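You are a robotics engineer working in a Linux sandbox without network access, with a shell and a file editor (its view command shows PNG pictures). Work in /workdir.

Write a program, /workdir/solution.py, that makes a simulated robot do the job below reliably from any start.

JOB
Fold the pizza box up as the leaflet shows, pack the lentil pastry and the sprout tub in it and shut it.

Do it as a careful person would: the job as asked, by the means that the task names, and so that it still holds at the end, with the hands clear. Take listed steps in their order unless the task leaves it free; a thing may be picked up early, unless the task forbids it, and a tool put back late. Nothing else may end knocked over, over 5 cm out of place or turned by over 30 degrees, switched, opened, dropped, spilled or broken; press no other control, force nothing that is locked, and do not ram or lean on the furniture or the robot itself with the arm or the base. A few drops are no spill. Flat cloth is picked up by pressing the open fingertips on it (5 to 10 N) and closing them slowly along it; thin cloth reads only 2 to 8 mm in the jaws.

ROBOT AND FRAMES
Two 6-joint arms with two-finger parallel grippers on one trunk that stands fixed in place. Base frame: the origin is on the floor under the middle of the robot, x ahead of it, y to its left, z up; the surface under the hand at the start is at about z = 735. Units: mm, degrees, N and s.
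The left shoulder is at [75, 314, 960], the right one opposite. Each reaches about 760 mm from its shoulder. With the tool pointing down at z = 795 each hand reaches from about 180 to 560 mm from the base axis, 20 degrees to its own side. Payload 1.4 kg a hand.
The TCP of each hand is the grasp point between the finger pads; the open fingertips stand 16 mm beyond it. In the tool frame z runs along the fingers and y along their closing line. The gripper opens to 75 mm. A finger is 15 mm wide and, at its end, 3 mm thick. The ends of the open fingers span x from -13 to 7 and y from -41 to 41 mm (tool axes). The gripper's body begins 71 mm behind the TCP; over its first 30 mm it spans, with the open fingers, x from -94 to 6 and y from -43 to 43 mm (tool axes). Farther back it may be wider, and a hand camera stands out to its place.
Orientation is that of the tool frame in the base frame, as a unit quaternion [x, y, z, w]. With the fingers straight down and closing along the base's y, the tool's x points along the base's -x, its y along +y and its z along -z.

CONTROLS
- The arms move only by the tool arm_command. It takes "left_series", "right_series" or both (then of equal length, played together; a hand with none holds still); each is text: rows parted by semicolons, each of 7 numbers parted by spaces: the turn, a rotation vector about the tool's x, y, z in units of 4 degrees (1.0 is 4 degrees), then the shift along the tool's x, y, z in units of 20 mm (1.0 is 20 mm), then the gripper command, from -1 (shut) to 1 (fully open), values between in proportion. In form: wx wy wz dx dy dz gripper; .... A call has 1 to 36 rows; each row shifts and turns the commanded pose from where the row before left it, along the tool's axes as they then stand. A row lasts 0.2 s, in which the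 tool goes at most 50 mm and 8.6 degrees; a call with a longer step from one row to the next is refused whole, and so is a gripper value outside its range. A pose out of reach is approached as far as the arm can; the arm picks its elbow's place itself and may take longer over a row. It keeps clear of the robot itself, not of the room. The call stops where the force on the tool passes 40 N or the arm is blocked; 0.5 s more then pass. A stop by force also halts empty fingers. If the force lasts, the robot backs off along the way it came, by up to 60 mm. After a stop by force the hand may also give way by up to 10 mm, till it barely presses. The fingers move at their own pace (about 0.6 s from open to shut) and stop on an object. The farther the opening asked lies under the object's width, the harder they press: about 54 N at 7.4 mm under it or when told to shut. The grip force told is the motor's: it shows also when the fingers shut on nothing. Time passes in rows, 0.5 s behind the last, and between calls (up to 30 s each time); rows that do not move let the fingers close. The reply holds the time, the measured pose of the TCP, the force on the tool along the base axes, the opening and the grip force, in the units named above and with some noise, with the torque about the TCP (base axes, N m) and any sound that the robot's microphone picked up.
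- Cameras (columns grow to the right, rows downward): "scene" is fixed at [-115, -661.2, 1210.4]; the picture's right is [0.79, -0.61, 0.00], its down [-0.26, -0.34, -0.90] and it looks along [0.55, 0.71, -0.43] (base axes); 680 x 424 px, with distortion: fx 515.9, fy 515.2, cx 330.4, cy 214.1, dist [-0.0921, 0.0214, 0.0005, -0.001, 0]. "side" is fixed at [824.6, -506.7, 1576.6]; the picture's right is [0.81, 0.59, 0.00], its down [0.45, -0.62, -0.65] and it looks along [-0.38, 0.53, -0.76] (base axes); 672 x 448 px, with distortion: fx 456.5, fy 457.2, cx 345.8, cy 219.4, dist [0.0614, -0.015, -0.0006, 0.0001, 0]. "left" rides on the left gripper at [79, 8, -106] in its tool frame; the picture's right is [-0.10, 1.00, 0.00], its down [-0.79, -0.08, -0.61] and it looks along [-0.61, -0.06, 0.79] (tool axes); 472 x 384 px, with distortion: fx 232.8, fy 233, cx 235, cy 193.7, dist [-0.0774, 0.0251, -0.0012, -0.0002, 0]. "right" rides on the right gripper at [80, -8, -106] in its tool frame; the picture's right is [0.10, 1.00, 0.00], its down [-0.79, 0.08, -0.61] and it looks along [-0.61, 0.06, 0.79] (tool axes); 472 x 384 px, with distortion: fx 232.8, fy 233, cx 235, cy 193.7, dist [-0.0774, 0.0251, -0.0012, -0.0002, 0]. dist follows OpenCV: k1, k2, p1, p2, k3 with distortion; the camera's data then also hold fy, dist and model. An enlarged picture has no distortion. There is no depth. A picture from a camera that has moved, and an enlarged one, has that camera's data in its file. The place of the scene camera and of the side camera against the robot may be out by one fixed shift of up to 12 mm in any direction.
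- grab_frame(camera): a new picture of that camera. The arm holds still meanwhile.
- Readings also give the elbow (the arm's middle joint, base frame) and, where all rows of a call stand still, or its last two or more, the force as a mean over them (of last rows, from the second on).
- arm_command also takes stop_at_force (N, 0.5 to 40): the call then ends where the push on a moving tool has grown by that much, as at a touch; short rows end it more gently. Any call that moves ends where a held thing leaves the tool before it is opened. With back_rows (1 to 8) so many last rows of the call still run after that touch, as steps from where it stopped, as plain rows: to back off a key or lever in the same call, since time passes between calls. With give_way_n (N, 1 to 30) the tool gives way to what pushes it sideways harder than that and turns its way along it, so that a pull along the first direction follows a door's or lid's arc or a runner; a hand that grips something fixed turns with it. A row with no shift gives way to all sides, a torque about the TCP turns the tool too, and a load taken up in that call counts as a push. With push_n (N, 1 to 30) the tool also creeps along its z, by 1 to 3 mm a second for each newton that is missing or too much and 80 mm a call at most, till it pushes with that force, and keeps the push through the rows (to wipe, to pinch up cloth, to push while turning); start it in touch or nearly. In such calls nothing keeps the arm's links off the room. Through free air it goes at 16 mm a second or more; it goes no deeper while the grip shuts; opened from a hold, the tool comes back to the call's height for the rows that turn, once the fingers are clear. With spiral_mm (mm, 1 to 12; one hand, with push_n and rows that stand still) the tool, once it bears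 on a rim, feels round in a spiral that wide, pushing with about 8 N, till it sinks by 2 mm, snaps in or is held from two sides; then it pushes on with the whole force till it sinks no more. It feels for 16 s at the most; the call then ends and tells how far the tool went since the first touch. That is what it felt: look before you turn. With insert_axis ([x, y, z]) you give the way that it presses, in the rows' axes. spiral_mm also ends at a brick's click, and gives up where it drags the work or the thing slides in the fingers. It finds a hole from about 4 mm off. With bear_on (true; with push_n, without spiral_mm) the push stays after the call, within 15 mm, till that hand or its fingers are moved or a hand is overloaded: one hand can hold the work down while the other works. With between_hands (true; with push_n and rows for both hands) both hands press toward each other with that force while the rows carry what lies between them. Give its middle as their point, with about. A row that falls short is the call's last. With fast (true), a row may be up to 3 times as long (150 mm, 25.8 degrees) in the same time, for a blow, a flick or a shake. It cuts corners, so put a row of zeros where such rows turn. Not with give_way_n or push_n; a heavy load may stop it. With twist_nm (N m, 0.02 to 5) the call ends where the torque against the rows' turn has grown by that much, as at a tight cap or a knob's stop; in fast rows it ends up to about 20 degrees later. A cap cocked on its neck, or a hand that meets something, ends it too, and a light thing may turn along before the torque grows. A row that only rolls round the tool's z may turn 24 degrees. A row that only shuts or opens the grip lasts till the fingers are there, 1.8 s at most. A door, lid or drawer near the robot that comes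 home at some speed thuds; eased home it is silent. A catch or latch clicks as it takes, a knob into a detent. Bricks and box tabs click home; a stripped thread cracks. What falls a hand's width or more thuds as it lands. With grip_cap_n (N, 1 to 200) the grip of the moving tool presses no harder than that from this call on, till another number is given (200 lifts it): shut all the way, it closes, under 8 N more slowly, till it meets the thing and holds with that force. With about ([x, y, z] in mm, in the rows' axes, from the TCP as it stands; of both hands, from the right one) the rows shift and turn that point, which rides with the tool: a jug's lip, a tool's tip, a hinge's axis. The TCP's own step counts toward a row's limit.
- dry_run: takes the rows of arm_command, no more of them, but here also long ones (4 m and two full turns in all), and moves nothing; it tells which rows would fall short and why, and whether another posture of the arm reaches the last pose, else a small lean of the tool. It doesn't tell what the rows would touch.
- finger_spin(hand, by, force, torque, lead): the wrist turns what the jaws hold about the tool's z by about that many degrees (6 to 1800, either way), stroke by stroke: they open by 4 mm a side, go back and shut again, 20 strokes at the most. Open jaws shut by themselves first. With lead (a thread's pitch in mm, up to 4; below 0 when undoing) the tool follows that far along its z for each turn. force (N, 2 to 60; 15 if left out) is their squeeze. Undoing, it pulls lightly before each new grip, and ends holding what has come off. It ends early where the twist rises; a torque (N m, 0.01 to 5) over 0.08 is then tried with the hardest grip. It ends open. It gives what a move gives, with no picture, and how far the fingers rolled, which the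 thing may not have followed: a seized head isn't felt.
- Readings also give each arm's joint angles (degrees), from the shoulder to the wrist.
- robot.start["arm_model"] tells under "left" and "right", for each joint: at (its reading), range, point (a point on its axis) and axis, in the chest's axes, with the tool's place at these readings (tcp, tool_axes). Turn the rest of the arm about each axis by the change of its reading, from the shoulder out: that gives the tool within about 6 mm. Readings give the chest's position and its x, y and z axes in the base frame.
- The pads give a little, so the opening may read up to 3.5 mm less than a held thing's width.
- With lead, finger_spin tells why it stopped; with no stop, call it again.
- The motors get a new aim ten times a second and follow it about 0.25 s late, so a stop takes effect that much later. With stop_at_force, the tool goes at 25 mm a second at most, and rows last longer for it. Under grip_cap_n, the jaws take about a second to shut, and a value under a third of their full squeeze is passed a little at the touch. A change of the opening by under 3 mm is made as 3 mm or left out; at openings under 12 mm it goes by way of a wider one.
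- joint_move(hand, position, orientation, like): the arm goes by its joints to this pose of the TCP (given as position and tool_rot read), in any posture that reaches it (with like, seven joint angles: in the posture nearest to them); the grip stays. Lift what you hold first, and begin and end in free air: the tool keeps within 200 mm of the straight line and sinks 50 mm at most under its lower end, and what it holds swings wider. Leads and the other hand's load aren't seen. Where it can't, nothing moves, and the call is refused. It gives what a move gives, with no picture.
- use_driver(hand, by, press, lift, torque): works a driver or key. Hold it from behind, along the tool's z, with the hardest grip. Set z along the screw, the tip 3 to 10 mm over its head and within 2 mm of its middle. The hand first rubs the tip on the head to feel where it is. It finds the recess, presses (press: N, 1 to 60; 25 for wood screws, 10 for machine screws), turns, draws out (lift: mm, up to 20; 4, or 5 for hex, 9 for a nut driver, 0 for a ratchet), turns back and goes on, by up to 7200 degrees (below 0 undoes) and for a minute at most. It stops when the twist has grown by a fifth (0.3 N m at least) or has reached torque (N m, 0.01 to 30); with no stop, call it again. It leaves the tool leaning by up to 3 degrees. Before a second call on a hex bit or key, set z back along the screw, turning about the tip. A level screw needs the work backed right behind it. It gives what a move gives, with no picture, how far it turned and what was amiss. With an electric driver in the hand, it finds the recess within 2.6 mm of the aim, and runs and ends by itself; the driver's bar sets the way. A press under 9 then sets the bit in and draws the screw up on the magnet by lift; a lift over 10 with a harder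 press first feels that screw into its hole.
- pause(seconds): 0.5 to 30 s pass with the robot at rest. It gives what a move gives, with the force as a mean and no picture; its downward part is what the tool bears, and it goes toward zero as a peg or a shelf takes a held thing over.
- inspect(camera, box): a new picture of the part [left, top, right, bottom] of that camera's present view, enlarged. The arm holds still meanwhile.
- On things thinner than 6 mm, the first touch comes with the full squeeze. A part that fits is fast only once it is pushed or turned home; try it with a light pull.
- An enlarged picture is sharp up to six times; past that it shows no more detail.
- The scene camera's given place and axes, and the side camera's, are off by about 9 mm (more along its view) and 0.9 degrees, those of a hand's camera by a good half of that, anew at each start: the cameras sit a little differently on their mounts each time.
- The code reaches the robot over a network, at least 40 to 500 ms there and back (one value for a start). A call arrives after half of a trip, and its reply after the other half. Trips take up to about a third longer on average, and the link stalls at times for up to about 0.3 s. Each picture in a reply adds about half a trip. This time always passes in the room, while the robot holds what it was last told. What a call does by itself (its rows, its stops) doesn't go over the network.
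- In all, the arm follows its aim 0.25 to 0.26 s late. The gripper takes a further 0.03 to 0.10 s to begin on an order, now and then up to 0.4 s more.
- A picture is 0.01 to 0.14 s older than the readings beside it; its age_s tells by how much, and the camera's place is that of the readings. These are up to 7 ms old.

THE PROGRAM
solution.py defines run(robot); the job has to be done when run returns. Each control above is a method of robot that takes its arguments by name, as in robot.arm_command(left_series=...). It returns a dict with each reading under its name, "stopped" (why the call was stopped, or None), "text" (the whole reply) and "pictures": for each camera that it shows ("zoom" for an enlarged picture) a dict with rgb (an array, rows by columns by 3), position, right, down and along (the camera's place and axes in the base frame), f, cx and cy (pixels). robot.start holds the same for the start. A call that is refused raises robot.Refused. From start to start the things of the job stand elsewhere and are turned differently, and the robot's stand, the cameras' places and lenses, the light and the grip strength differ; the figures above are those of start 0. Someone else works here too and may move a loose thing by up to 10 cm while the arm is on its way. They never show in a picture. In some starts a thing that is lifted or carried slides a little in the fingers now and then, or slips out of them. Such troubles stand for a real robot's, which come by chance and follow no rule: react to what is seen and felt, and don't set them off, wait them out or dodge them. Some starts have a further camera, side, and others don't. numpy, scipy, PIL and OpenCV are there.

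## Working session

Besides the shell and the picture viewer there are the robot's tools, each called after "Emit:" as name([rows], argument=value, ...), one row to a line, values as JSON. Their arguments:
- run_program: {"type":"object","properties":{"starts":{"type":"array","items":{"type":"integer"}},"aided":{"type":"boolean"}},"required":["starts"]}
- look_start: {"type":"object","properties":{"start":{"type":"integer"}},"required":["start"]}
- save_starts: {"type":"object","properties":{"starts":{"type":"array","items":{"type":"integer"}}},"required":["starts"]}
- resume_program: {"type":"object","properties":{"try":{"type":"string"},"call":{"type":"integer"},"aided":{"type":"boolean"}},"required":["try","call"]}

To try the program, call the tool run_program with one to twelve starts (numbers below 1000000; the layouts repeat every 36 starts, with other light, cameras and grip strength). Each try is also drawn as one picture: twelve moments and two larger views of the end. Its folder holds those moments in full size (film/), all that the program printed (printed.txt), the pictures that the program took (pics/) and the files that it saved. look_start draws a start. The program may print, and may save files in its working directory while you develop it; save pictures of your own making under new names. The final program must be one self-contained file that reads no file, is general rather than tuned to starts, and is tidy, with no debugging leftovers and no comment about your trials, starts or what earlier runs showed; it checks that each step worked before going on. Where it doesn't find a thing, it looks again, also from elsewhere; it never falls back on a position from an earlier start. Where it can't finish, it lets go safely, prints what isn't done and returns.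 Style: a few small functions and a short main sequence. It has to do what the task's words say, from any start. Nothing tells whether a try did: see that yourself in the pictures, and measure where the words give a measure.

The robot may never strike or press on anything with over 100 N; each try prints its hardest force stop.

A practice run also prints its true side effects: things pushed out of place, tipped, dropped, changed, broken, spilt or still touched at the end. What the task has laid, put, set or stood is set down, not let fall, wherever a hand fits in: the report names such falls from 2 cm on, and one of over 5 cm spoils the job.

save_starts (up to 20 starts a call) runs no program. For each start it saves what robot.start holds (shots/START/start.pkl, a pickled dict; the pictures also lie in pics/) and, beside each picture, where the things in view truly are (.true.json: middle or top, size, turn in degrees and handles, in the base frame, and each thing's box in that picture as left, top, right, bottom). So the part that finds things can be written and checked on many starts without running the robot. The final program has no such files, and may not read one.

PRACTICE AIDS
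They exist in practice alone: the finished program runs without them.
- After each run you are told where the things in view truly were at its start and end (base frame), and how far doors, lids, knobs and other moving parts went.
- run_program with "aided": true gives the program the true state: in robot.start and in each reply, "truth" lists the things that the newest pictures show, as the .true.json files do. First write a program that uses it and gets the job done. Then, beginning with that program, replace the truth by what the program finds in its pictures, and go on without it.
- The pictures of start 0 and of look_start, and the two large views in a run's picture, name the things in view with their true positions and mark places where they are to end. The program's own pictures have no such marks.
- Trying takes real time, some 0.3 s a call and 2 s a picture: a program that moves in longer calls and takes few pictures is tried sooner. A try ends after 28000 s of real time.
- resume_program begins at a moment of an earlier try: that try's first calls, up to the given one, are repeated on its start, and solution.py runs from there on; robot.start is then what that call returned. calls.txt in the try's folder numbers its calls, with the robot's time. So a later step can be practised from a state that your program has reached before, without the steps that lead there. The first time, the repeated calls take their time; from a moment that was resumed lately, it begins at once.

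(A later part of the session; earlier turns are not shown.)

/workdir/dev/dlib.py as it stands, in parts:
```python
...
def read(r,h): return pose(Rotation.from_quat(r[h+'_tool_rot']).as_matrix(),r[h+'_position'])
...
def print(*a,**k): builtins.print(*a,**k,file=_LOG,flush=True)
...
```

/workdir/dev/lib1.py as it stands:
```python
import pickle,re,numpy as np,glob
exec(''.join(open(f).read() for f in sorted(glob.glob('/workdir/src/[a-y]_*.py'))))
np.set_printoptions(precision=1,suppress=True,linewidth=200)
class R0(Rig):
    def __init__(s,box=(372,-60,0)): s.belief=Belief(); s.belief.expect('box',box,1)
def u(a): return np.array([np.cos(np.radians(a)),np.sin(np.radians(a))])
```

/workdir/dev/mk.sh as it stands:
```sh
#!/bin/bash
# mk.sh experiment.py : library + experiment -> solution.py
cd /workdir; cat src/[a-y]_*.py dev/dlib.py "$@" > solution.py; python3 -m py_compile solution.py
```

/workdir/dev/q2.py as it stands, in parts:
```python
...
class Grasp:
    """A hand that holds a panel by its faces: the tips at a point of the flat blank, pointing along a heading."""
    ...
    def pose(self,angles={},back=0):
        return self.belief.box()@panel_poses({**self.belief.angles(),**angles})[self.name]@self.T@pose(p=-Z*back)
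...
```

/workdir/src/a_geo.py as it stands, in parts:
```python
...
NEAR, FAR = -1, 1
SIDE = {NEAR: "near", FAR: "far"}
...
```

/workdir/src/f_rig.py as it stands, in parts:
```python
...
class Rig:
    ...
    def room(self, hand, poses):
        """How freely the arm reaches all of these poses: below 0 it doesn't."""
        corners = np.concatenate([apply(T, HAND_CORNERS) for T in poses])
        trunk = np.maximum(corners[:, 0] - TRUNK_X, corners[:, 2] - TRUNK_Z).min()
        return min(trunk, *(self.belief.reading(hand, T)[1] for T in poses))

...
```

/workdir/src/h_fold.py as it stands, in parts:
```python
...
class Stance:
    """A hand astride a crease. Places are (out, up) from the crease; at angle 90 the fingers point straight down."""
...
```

```bash
cd /workdir; cat > /tmp/r.py <<'E'
exec(open('/workdir/dev/lib1.py').read()); exec(open('/workdir/dev/q2.py').read())
for box in product((400,430,460),(-10,25),(-12,-20,-28)):
    rig=R0(box); res=[]
    for s,pres in ((NEAR,(45,)),(FAR,(0,25))):
      name=SIDE[s]+' wing'; out=[]
      for pre,back1,a in product(pres,(38,60,85),(0,10,20,30)):
        g=Grasp(rig.belief,name,'right',(s*112,-276),90+s*a,s); b0=38-9*np.sin(np.radians(pre))
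        r=[rig.room('right',[g.pose({'back':b0+(back1-b0)*k,name:pre+(162-pre)*k}) for k in np.linspace(0,1,5)]+[g.pose({'back':b0,name:pre},50)])]
        out.append((round(min(r)),pre,back1,a))
      res.append(max(out))
    print(box,res,round(rig.room('left',[Stance(rig.belief,'front','left',1,0,0).pose(90,-3,18)])))
E
python3 /tmp/r.py
```

```text
(400, -10, -12) [(0, 45, 60, 30), (0, 25, 85, 10)] 36
(400, -10, -20) [(-15, 45, 85, 20), (12, 25, 85, 10)] 33
(400, -10, -28) [(-29, 45, 85, 30), (22, 25, 85, 10)] 29
(400, 25, -12) [(4, 45, 60, 20), (6, 25, 85, 10)] 39
(400, 25, -20) [(-8, 45, 85, 10), (16, 25, 85, 10)] 37
(400, 25, -28) [(-29, 45, 85, 30), (25, 25, 85, 10)] 34
(430, -10, -12) [(0, 45, 60, 30), (-4, 25, 85, 0)] 29
(430, -10, -20) [(2, 45, 60, 20), (9, 25, 85, 10)] 20
(430, -10, -28) [(-11, 45, 85, 10), (19, 25, 85, 10)] 10
(430, 25, -12) [(7, 45, 60, 20), (1, 25, 85, 10)] 34
(430, 25, -20) [(3, 45, 60, 20), (13, 25, 85, 10)] 30
(430, 25, -28) [(-11, 45, 85, 10), (23, 25, 85, 10)] 22
(460, -10, -12) [(5, 45, 38, 30), (-6, 25, 85, 0)] 10
(460, -10, -20) [(7, 45, 60, 30), (7, 25, 85, 10)] 0
(460, -10, -28) [(3, 45, 60, 20), (17, 25, 85, 10)] -10
(460, 25, -12) [(12, 45, 60, 20), (-2, 25, 85, 0)] 21
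(460, 25, -20) [(7, 45, 60, 30), (11, 25, 85, 10)] 11
(460, 25, -28) [(4, 45, 60, 20), (20, 25, 85, 10)] 2
```

```bash
cd /workdir && ls && ls dev src && wc -l src/*.py dev/q?.py dev/p?.py dev/dlib.py && cat dev/go.sh
```

```text
__pycache__
dev
pics
runs
shots
solution.py
src
start0
dev:
007_start10.pkl
007_start4.pkl
capfit.py
dlib.py
e1.py
e10.py
e11.py
e12.py
e13.py
e14.py
e15.py
e16.py
e17.py
e18.py
e19.py
e2.py
e20.py
e21.py
e22.py
e23.py
e24.py
e3.py
e4.py
e5.py
e6.py
e7.py
e8.py
e9.py
face.py
fkfit.py
fric.py
geo.py
go.sh
k1.py
kfit.py
kfit2.py
lay.py
lay2.py
lib0.py
lib1.py
log.sh
m.png
m_left.png
m_right.png
m_scene.png
m_side.png
mk.sh
mock.py
mont.py
p1.py
p2.py
p3.py
p4.py
p5.py
p6.py
pinch.py
probe.py
probefit.py
q1.py
q2.py
q3.py
reach1.py
rect.py
st.py
state.py
summ.py
t1.py
t2.py
t3.py
t4.py
top.py
v0.py

src:
a_geo.py
b_kin.py
c_belief.py
d_vision.py
e_fit.py
f_rig.py
g_room.py
h_fold.py
   99 src/a_geo.py
   49 src/b_kin.py
   92 src/c_belief.py
   53 src/d_vision.py
  116 src/e_fit.py
  137 src/f_rig.py
   31 src/g_room.py
   46 src/h_fold.py
   51 dev/q1.py
   54 dev/q2.py
   31 dev/q3.py
   56 dev/p1.py
   29 dev/p2.py
   15 dev/p3.py
   26 dev/p4.py
   22 dev/p5.py
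   72 dev/p6.py
  117 dev/dlib.py
 1096 total
#!/bin/bash
# go.sh START files... : build and check in the mock
cd /workdir; n=$1; shift; dev/mk.sh "$@" && python3 dev/mock.py $n 2>&1 | tail -4
```

```bash
cd /workdir && cat src/a_geo.py src/f_rig.py src/g_room.py src/h_fold.py
```

```text
import cv2
import numpy as np
from scipy.ndimage import map_coordinates
from scipy.spatial.transform import Rotation

X, Y, Z = np.eye(3)
HANDS = ("left", "right")
OTHER = {"left": "right", "right": "left"}


# ---------------------------------------------------------------- geometry

def unit(v):
    v = np.asarray(v, float)
    return v / np.linalg.norm(v, axis=-1, keepdims=True)


def turn(axis, degrees):
    return Rotation.from_rotvec(unit(axis) * np.radians(degrees)).as_matrix()


def rotvec(R):
    return np.degrees(Rotation.from_matrix(R).as_rotvec())


def from_rotvec(degrees):
    return Rotation.from_rotvec(np.radians(degrees)).as_matrix()


def pose(R=np.eye(3), p=(0, 0, 0)):
    T = np.eye(4)
    T[:3, :3], T[:3, 3] = R, p
    return T


def inv(T):
    return pose(T[:3, :3].T, -T[:3, :3].T @ T[:3, 3])


def apply(T, points):
    return np.asarray(points, float) @ T[:3, :3].T + T[:3, 3]


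def about(point, R):
    return pose(R, point - R @ np.asarray(point, float))


# ---------------------------------------------------------------- the blank
# Box frame: origin under the middle of the base, x to the far side wall, y to the front wall.

CARD = 2.8
SIDE_X, END_Y, EAR_Y, WALL = 86.5, 91.5, 88.3, 48.2
WING_X, WING, LID, FLAP = 82.0, 40.0, 173.0, 39.8
NEAR, FAR = -1, 1
SIDE = {NEAR: "near", FAR: "far"}


def blank_panels():
    """name -> parent, a point on its crease, the way it extends from there, its flat outline."""
    def both(half):
        return half + [(-x, y) for x, y in half[::-1]]

    top, lid = END_Y + WALL, -END_Y - WALL
    panels = {
        "base": (None, (0, 0), Y, both([(SIDE_X, -END_Y), (SIDE_X, END_Y)])),
        "front": ("base", (0, END_Y), Y, both([(87.7, END_Y), (87.7, top)])),
        "top": ("front", (0, top), Y, both([(84.3, top), (84.3, 146.4)])),
        "inner": ("top", (0, 146.4), Y, both([(84.3, 146.4), (81.5, 191.7), (66, 191.7), (63.5, 194.3),
                                              (33, 194.3), (30.5, 191.7)])),
        "back": ("base", (0, -END_Y), -Y, both([(87.3, -END_Y), (87.3, lid)])),
        "lid": ("back", (0, lid), -Y, both([(83.3, lid), (83.3, lid - LID)])),
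        "flap": ("lid", (0, lid - LID), -Y, both([(77, lid - LID), (65.5, lid - LID - FLAP)])),
    }
    for s, side in SIDE.items():
        def mirrored(outline):
            return [(s * x, y) for x, y in outline]

        edge = SIDE_X + WALL
        panels[side] = ("base", (s * SIDE_X, 0), s * X,
                        mirrored([(SIDE_X, -EAR_Y), (edge, -EAR_Y), (edge, EAR_Y), (SIDE_X, EAR_Y)]))
        for e, end, tip in ((1, "front", 147.2), (-1, "back", 142.7)):
            outline = [(132.7, EAR_Y), (132.7, tip - 20), (122.5, tip), (90.2, tip), (90.2, EAR_Y)]
            panels[f"{side} {end} ear"] = (side, (0, e * EAR_Y), e * Y, mirrored([(x, e * y) for x, y in outline]))
        panels[f"{side} wing"] = ("lid", (s * WING_X, 0), s * X, mirrored([
            (WING_X, -305.5), (122.2, -290.7), (122.2, -189.6), (114.5, -174), (106.5, -161.5), (98.5, -153),
            (89.5, -147.3), (WING_X, -146)]))
    return panels


PANELS = blank_panels()


def panel_poses(angles):
    """Where each panel's flat outline goes, in the box frame, when the creases stand at these angles."""
    poses = {"base": np.eye(4)}
    for name, (parent, point, way, _) in PANELS.items():
        if parent:
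            poses[name] = poses[parent] @ about((*point, CARD / 2), turn(np.cross(way, Z), angles.get(name, 0)))
    return poses


# ---------------------------------------------------------------- moving

TIP = np.array([0, 0, 16.0])
HAND_CORNERS = np.array([(0, -41, 16), (0, 41, 16), (-94, 43, -71), (-94, -43, -71), (6, 43, -71), (6, -43, -71),
                         (100, 0, -106), (-44, 0, -166), (-94, 0, -130)])
TRUNK_X, TRUNK_Z = 165, 915
CLEAR = 110


class Trouble(Exception):
    """The job can't go on."""


def between(A, B, share):
    w = rotvec(B[:3, :3] @ A[:3, :3].T)
    return pose(from_rotvec(w * share) @ A[:3, :3], A[:3, 3] + (B[:3, 3] - A[:3, 3]) * share)


def gap(A, B):
    """How far apart two poses are: mm, degrees."""
    return np.linalg.norm(B[:3, 3] - A[:3, 3]), np.linalg.norm(rotvec(A[:3, :3].T @ B[:3, :3]))


def shifted(T, by):
    return pose(p=by) @ T


def tip_height(T, opening):
    """How far the lowest corner of the fingertips is above the table."""
    return apply(T, [(x, y * (opening / 2 + 3), TIP[2]) for x in (-6, 6) for y in (-1, 1)])[:, 2].min() - TABLE


def in_steps(start, path, step):
    """The poses of a path, no more than `step` mm and 7 degrees apart."""
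    steps = []
    for A, B in zip([start] + path, path):
        mm, degrees = gap(A, B)
        count = max(1, int(np.ceil(max(mm / step, degrees / 7))))
        steps += [between(A, B, (i + 1) / count) for i in range(count)]
    return steps


class Rig:
    """The robot, with its newest readings and the poses that its hands were last told."""

    def __init__(self, robot):
        self.robot, self.now, self.belief = robot, robot.start, Belief()
        self.aim = {hand: tool_pose(self.now, hand) for hand in HANDS}
        self.opening = {hand: min(OPEN, self.now[hand + "_opening"]) for hand in HANDS}

    def tool(self, hand):
        """The hand's true pose in the base frame."""
        return self.belief.tool(hand, tool_pose(self.now, hand))

    def told(self, hand):
        return self.belief.tool(hand, self.aim[hand])

    def force(self, hand):
        return np.array(self.now[hand + "_force"])

    def width(self, hand):
        return self.now[hand + "_opening"]

    def room(self, hand, poses):
        """How freely the arm reaches all of these poses: below 0 it doesn't."""
        corners = np.concatenate([apply(T, HAND_CORNERS) for T in poses])
        trunk = np.maximum(corners[:, 0] - TRUNK_X, corners[:, 2] - TRUNK_Z).min()
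        return min(trunk, *(self.belief.reading(hand, T)[1] for T in poses))

    def row(self, hand, T, opening):
        """The row that leads to this true pose; the hand's aim goes along."""
        read = self.belief.reading(hand, T)[0]
        D, self.aim[hand], self.opening[hand] = inv(self.aim[hand]) @ read, read, np.clip(opening, 0, OPEN)
        numbers = *rotvec(D[:3, :3]) / 4, *D[:3, 3] / 20, 2 * self.opening[hand] / OPEN - 1
        return " ".join(f"{v:.5f}" for v in numbers)

    def play(self, tracks, step=30, **options):
        """Lead one or both hands through lists of (true pose, opening). Returns why they were stopped, or None."""
        steps = {}
        for hand, track in tracks.items():
            before = [self.told(hand)] + [T for T, _ in track]
            steps[hand] = [(U, opening) for A, (B, opening) in zip(before, track) for U in in_steps(A, [B], step)]
        count = max(map(len, steps.values()))
        for first in range(0, count, 36):
            series = {hand + "_series": ";".join(self.row(hand, *track[min(i, len(track) - 1)])
                                                 for i in range(first, min(first + 36, count)))
                      for hand, track in steps.items()}
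            self.now = self.robot.arm_command(**series, **options)
            if self.now["stopped"]:
                self.aim.update({hand: tool_pose(self.now, hand) for hand in tracks})
                break
        return self.now["stopped"]

    def move(self, hand, path, opening=None, **options):
        opening = self.opening[hand] if opening is None else opening
        return self.play({hand: [(T, opening) for T in path]}, **options)

    def go(self, hand, path, opening=None, step=30):
        """Move through free air and make sure that the hand arrives."""
        for _ in range(4):
            stopped = self.move(hand, path, opening, step=step)
            mm, degrees = gap(self.tool(hand), path[-1])
            if mm < 2.2 and degrees < 1.2:
                return
            path, self.aim[hand] = path[-1:], tool_pose(self.now, hand)
        if stopped or mm > 5:
            raise Trouble(f"the {hand} hand did not get where it has to go")

    def raised(self, hand, T, height):
        """This pose, lifted till both fingertips are at the height, and drawn in as far as the arm needs."""
        T = shifted(T, Z * max(0, height - tip_height(T, OPEN)))
        tip = apply(T, TIP)
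        axis = np.cross(unit((tip - arm_base(hand)[1]) * (1, 1, 0)), Z)
        leaning = [about(tip, turn(axis, degrees)) @ T for degrees in sorted(range(-30, 61, 3), key=abs)]
        return next((U for U in leaning if self.room(hand, [U]) > 6), T)

    def travel(self, hand, path, opening=None, height=CLEAR):
        """Rise, swing over by the joints to above the path's first pose, and go down along the path."""
        self.move(hand, [self.raised(hand, self.told(hand), height)])
        above = self.raised(hand, path[0], height)
        a, b = (arm_joints(hand, T)[0] for T in (self.told(hand), above))
        count = int(np.abs(b - a).max() / 6) + 1
        swing = [arm_frames(hand, a + (b - a) * i / count)[-1] for i in range(1, count + 1)]
        swing = [shifted(T, Z * max(0, TABLE + height - 10 - apply(T, HAND_CORNERS)[:, 2].min())) for T in swing]
        self.go(hand, swing + [above, path[0]], opening, step=40)
        if path[1:]:
            self.go(hand, path[1:], step=10)

    def park(self, hand):
        self.travel(hand, [pose(np.diag([-1.0, 1, -1]), (330, -350 * arm_base(hand)[0], 930))])

    def picture(self, camera, box=None):
        if box is None:
            return View(camera, self.robot.grab_frame(camera=camera)["pictures"][camera])
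        return View(camera, self.robot.inspect(camera=camera, box=[int(v) for v in box])["pictures"]["zoom"])


# ---------------------------------------------------------------- keeping clear

BULK = np.array([(-68, 17, -90, 32), (-68, -17, -90, 32), (-20, 17, -90, 32), (-20, -17, -90, 32), (-44, 0, -130, 40),
                 (-44, 0, -180, 55), (85, 0, -112, 26), (40, 0, -125, 15), (-25, 0, -50, 26), (-8, 0, -15, 16)], float)
BLADE = np.array([(x, 0, z) for z in range(8, -60, -8) for x in (6, z - 20)], float)
BOUNDS = np.array([(np.min(panel[3], 0), np.max(panel[3], 0)) for panel in PANELS.values()])


def hands_apart(A, poses):
    """The least gap between a hand at pose A and the other one at any of these poses."""
    a, b = apply(A, BULK[:, :3]), np.array([apply(B, BULK[:, :3]) for B in poses])
    return (np.linalg.norm(a[:, None, None] - b, axis=-1) - BULK[:, 3, None, None] - BULK[:, 3]).min()


def card_distance(belief, points, names):
    """How near these panels each point lies."""
    poses, nearest = panel_poses(belief.angles()), []
    for name, (low, high) in zip(PANELS, BOUNDS):
        if name in names:
            p = apply(inv(belief.box() @ poses[name]), points)
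            nearest.append(np.hypot(np.linalg.norm(p[:, :2] - np.clip(p[:, :2], low, high), axis=1), p[:, 2] - CARD / 2))
    return np.min(nearest, 0, initial=1000)


def card_gap(belief, poses, names):
    """The least gap between the shut hand, at any of these poses, and these panels."""
    parts = np.r_[np.c_[BLADE, np.full(len(BLADE), 5)], BULK[:8]]
    points = np.concatenate([apply(T, parts[:, :3]) for T in poses])
    return (card_distance(belief, points, names) - np.tile(parts[:, 3], len(poses))).min()


# ---------------------------------------------------------------- working a crease

def panel_length(name):
    _, point, way, outline = PANELS[name]
    return ((np.array(outline) - point) @ way[:2]).max()


class Stance:
    """A hand astride a crease. Places are (out, up) from the crease; at angle 90 the fingers point straight down."""

    def __init__(self, belief, name, hand, side, along, lean):
        self.belief, self.name, self.hand, self.side, self.along, self.lean = belief, name, hand, side, along, lean
        self.locate()

    def locate(self):
        parent, point, way, _ = PANELS[self.name]
        line = np.cross(Z, way)
        crease = pose(np.column_stack([way, line, Z]), np.array([*point, CARD / 2]) + np.abs(line) * self.along)
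        self.frame = self.belief.box() @ panel_poses(self.belief.angles())[parent] @ crease

    def pose(self, angle, out, up, finger=0.0):
        """The pose that has the tip of a finger (its offset from the middle, outward) at this place."""
        R = turn(Y, 90 - angle) @ turn(X, -self.lean) @ np.column_stack([self.side * Y, self.side * X, -Z])
        return self.frame @ pose(R, (out, 0, up) - R @ (TIP + Y * self.side * finger))

    def holding(self, angle, radius):
        """The pose that holds the panel by its faces, the tips this far from the crease."""
        return self.pose(angle, radius * np.cos(np.radians(angle)), radius * np.sin(np.radians(angle)))

    def read(self, T, finger=0.0):
        """The angle of a pose and the place of its fingertip."""
        T = inv(self.frame) @ T
        out, _, up = apply(T, TIP + Y * self.side * finger)
        return 90 - np.degrees(np.arctan2(-T[2, 1] * self.side, T[0, 1] * self.side)), out, up


def best_stance(rig, name, alongs, leans, poses, hands=HANDS):
    """The stance in which the arm has most room for the poses that it has to take."""
    def merit(stance):
        room = rig.room(stance.hand, poses(stance))
        return min(room, 8) + room / 20 - abs(stance.lean) / 10 - abs(stance.along - np.mean(alongs)) / 50

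    return max((Stance(rig.belief, name, hand, side, along, lean)
                for hand in hands for side in (1, -1) for along in alongs for lean in leans), key=merit)
```

```bash
cd /workdir && cat dev/q2.py dev/q3.py dev/e24.py
```

```text
from itertools import product
class Grasp:
    """A hand that holds a panel by its faces: the tips at a point of the flat blank, pointing along a heading."""
    def __init__(self,belief,name,hand,point,heading,side):
        self.belief,self.name,self.hand=belief,name,hand; self.desc=f'{name} {hand} {point} head {heading} side {side}'
        z=np.array([*u(heading),0]); R=np.column_stack([np.cross(side*Z,z),side*Z,z]); self.T=pose(R,(*point,CARD/2)-R@TIP)
    def pose(self,angles={},back=0):
        return self.belief.box()@panel_poses({**self.belief.angles(),**angles})[self.name]@self.T@pose(p=-Z*back)
    def path(self,keys,n=12):
        now=self.belief.angles(); out=[]
        for a,b in zip(keys,keys[1:]):
            out+=[self.pose({k:a.get(k,now[k])+(b.get(k,now[k])-a.get(k,now[k]))*s for k in {*a,*b}}) for s in np.linspace(0,1,n+1)[1:]]
        return out
def best_grasp(rig,name,hands,points,headings,keys):
    def merit(c):
        g,cost=c; room=rig.room(g.hand,[g.pose(keys[0],50),g.pose(keys[0])]+g.path(keys,4)); g.room=room
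        return min(room,8)+room/30-cost
    g=max(((Grasp(rig.belief,name,h,p,a,side),i/2+abs(a-headings[0])/10) for h in hands for i,p in enumerate(points) for a in headings for side in (1,-1)),key=merit)[0]
    print('grasp',g.desc,'room %.0f'%g.room); return g
def lag(rig,h,tag): print('   ',tag,h,'lag',(rig.told(h)-rig.tool(h))[:3,3].round(),'%.1f'%gap(rig.told(h),rig.tool(h))[1],'F',rig.force(h).round(),'o',rig.width(h),rig.now['stopped'] or '')
def look(rig,tag,upd=False,p=(0,-120,60),mm=260): return (sync if upd else show)(rig,tag,p,mm,BOTH)
def hold_front(rig):
    st=Stance(rig.belief,'front','left',1,0,0); T=st.pose(90,-3.4,18)
    rig.travel('left',[shifted(T,Z*50),T],36); rig.move('left',[T,T],0); lag(rig,'left','pinch'); return T
def raise_lid(rig,T):
    b=rig.belief; B=b.box(); keys=[{'back':22,'lid':5,'flap':5},{'back':90,'lid':14,'flap':8},{'back':48,'lid':3,'flap':0}]
    g=best_grasp(rig,'flap',('right',),[(0,-330)],(90,75,105,60,120),keys)
    tilt=lambda a: B@about((0,END_Y+CARD/2,0),turn(X,-a))@inv(B)
    rig.go('left',[tilt(a)@T for a in (5,10,14)]); look(rig,'tilted')
    G=tilt(14)@g.pose({'back':-4,'lid':-2,'flap':12})
    rig.travel('right',[G@pose(p=-Z*50),G],70); rig.move('right',[G,G,G],0); lag(rig,'right','flap'); look(rig,'gripped')
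    rig.play({'left':[(tilt(14*(1-s))@T,0) for s in np.linspace(0,1,8)],'right':[(tilt(14*(1-s))@g.pose({'back':-4+26*s,'lid':-2+7*s,'flap':12-7*s}),0) for s in np.linspace(0,1,8)]}); look(rig,'level')
    rig.move('right',g.path(keys[:2],14)); lag(rig,'right','up'); lag(rig,'left','up'); look(rig,'up')
    rig.robot.pause(seconds=4); rig.move('right',g.path(keys[1:],8))
    rig.play({'right':[(g.pose(keys[2]),40),(g.pose(keys[2]),60),(g.pose(keys[2],55),60)]}); b.expect('back',46,6); look(rig,'rest',True)
def carry_box(rig,place):
    D=pose(turn(Z,place[2]),(*place[:2],TABLE))@inv(rig.belief.box()); T=rig.tool('left')
    rig.go('left',[between(T,D@T,k) for k in (.25,.5,.75,1)],step=12); rig.belief.expect('box',place,[3,3,2]); look(rig,'carried',True)
def roll_wing(rig,s,top=162):
    carry_box(rig,{NEAR:(365,-58,0),FAR:(380,-45,-25)}[s])
    name=SIDE[s]+' wing'; back=rig.belief['back'][0]; keys=[{},{name:top,'back':{NEAR:30,FAR:84}[s]-rig.belief['lid'][0]},{name:.62*(top-16)}]
    g=best_grasp(rig,name,('right',),[(s*112,-276)],[90+s*a for a in (10,0,20,30,-10)],keys); h=g.hand
    rig.travel(h,[g.pose({},60),g.pose()],45,height=240); rig.move(h,[g.pose()]*3,0); lag(rig,h,'gripped'); look(rig,'gripped')
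    rig.move(h,g.path(keys[:2],20)); lag(rig,h,'top'); look(rig,'top'); rig.robot.pause(seconds=5)
    rig.move(h,g.path(keys[1:],9)); rig.play({h:[(g.pose(keys[2]),20),(g.pose(keys[2]),24),(g.pose(keys[2],85),24)]})
    rig.belief.expect(name,90,6); look(rig,'rest',True)
def bend_flap(rig,top=115):
    carry_box(rig,(372,-50,0))
    back=rig.belief['back'][0]; keys=[{},{'flap':top,'back':22},{'flap':.62*(top-16),'back':back}]
    g=best_grasp(rig,'flap',('right',),[(0,-330)],(90,75,105,60,120),keys); h=g.hand
    rig.travel(h,[g.pose({},60),g.pose()],50,height=240); rig.move(h,[g.pose()]*3,0); lag(rig,h,'gripped'); look(rig,'gripped')
    rig.move(h,g.path(keys[:2],16)); lag(rig,h,'top'); look(rig,'top')
    rig.move(h,g.path(keys[1:],9)); rig.play({h:[(g.pose(keys[2]),20),(g.pose(keys[2]),40),(g.pose(keys[2],60),40)]})
    rig.belief.expect('flap',60,6); look(rig,'rest',True)
def spanning(st,outer,inner):
    d=np.subtract(outer,inner); o=np.hypot(*d)
    return st.pose(90+np.degrees(np.arctan2(d[1],d[0])),*outer,o/2),o
def on_lid(back,lid,s): return WALL*u(back)+s*u(back+lid)+CARD/2*u(back+lid-90)
def close_lid(rig):
    b=rig.belief; back0,lid0,a0=(b[n][0] for n in ('back','lid','flap'))
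    F=Stance(b,'front','left',1,0,0)
    keys=[(back0,lid0,155,42),(50,10,150,45),(70,12,140,50),(90,14,110,55),(90,28,80,55),(90,42,60,55),(90,54,55,55),(90,62,55,55),(90,62,55,55)]
    def track(st): return [(st.pose(e,*on_lid(bk,l,s),-3),0) for bk,l,s,e in keys]
    st=best_stance(rig,'back',(0,),range(-30,31,10),lambda s:[T for T,_ in track(s)]+[s.pose(50,2,25,-3)],('right',)); K=track(st)
    print(desc(st),rig.room('right',[T for T,_ in K]))
    T=F.pose(50,2,14,-3); rig.travel('left',[T@pose(p=-Z*30),T],0)
    out,up=on_lid(back0,lid0,155)+14*u(back0+lid0-90); T=st.pose(42,out,up,-3)
    rig.travel('right',[T@pose(p=-Z*60),T],0,height=240)
    lead(rig,'right',K,2,lambda i:(note(rig,st,'key %d'%i,-3),look(rig,'   ')))
    save(rig,'over'); tuck_flap(rig,st)
def tuck_flap(rig,st):
    b=rig.belief; F=Stance(b,'front','left',1,0,0); a0=b['flap'][0]; look(rig,'over',True)
    def ridge(psi,a,r=21,off=0):
        C=np.array([-2*END_Y,WALL])+LID*u(psi)
        return C+r*u(psi-a)+(CARD/2+off)*u(psi-a+90),C-18*u(psi)+CARD/2*u(psi+90)
    T,o=spanning(F,*ridge(22,a0))
    rig.travel('left',[shifted(T,Z*70),shifted(T,Z*40)],o,height=190); rig.move('left',[T],step=10); note(rig,F,'ridge',o/2); look(rig,'   ')
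    rig.move('right',[shifted(rig.told('right'),Z*15),st.pose(50,25,75,-3),st.pose(50,22,30,-3)],step=15); look(rig,'   ')
    lead(rig,'right',[(st.pose(50,k,30,-3),0) for k in (8,2.5,1.5)],1); note(rig,st,'backstop',-3); look(rig,'   ')
    K=[spanning(F,*ridge(*k)) for k in ((20,68),(19,78),(17,88),(16,96),(15,101),(15,101),(12,101),(9.5,101))]
    lead(rig,'left',K,1,lambda i:(note(rig,F,'key %d'%i,rig.width('left')/2),look(rig,'   ',False,(0,0,50),170)) if i%2 else None)
    K=[(F.pose(e,*ridge(psi,90)[1],-o/2),o) for psi,e,o in ((9.5,60,45),(6,70,50),(3,75,50),(0,80,50),(-1,80,50))]
    lead(rig,'left',K,2,lambda i:(note(rig,F,'down %d'%i,-rig.width('left')/2),look(rig,'   ',False,(0,0,50),170)))
    rig.robot.pause(seconds=5); rig.move('right',[st.pose(50,30,40,-3)]); rig.move('left',[shifted(rig.tool('left'),Z*z) for z in (5,50)],step=8); look(rig,'free',False,(0,0,50),170)
    rig.park('left'); rig.park('right'); rig.robot.pause(seconds=20); look(rig,'later',True,(0,0,50),170); save(rig,'shut')
def run(robot):
    rig=resume(robot); look(rig,'start',True)
    roll_wing(rig,NEAR); bend_flap(rig)
    T=rig.told('left'); rig.play({'left':[(T,20),(T,30),(shifted(T,Z*60),30)]}); look(rig,'flap',True); save(rig,'flap')
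    close_lid(rig)
```

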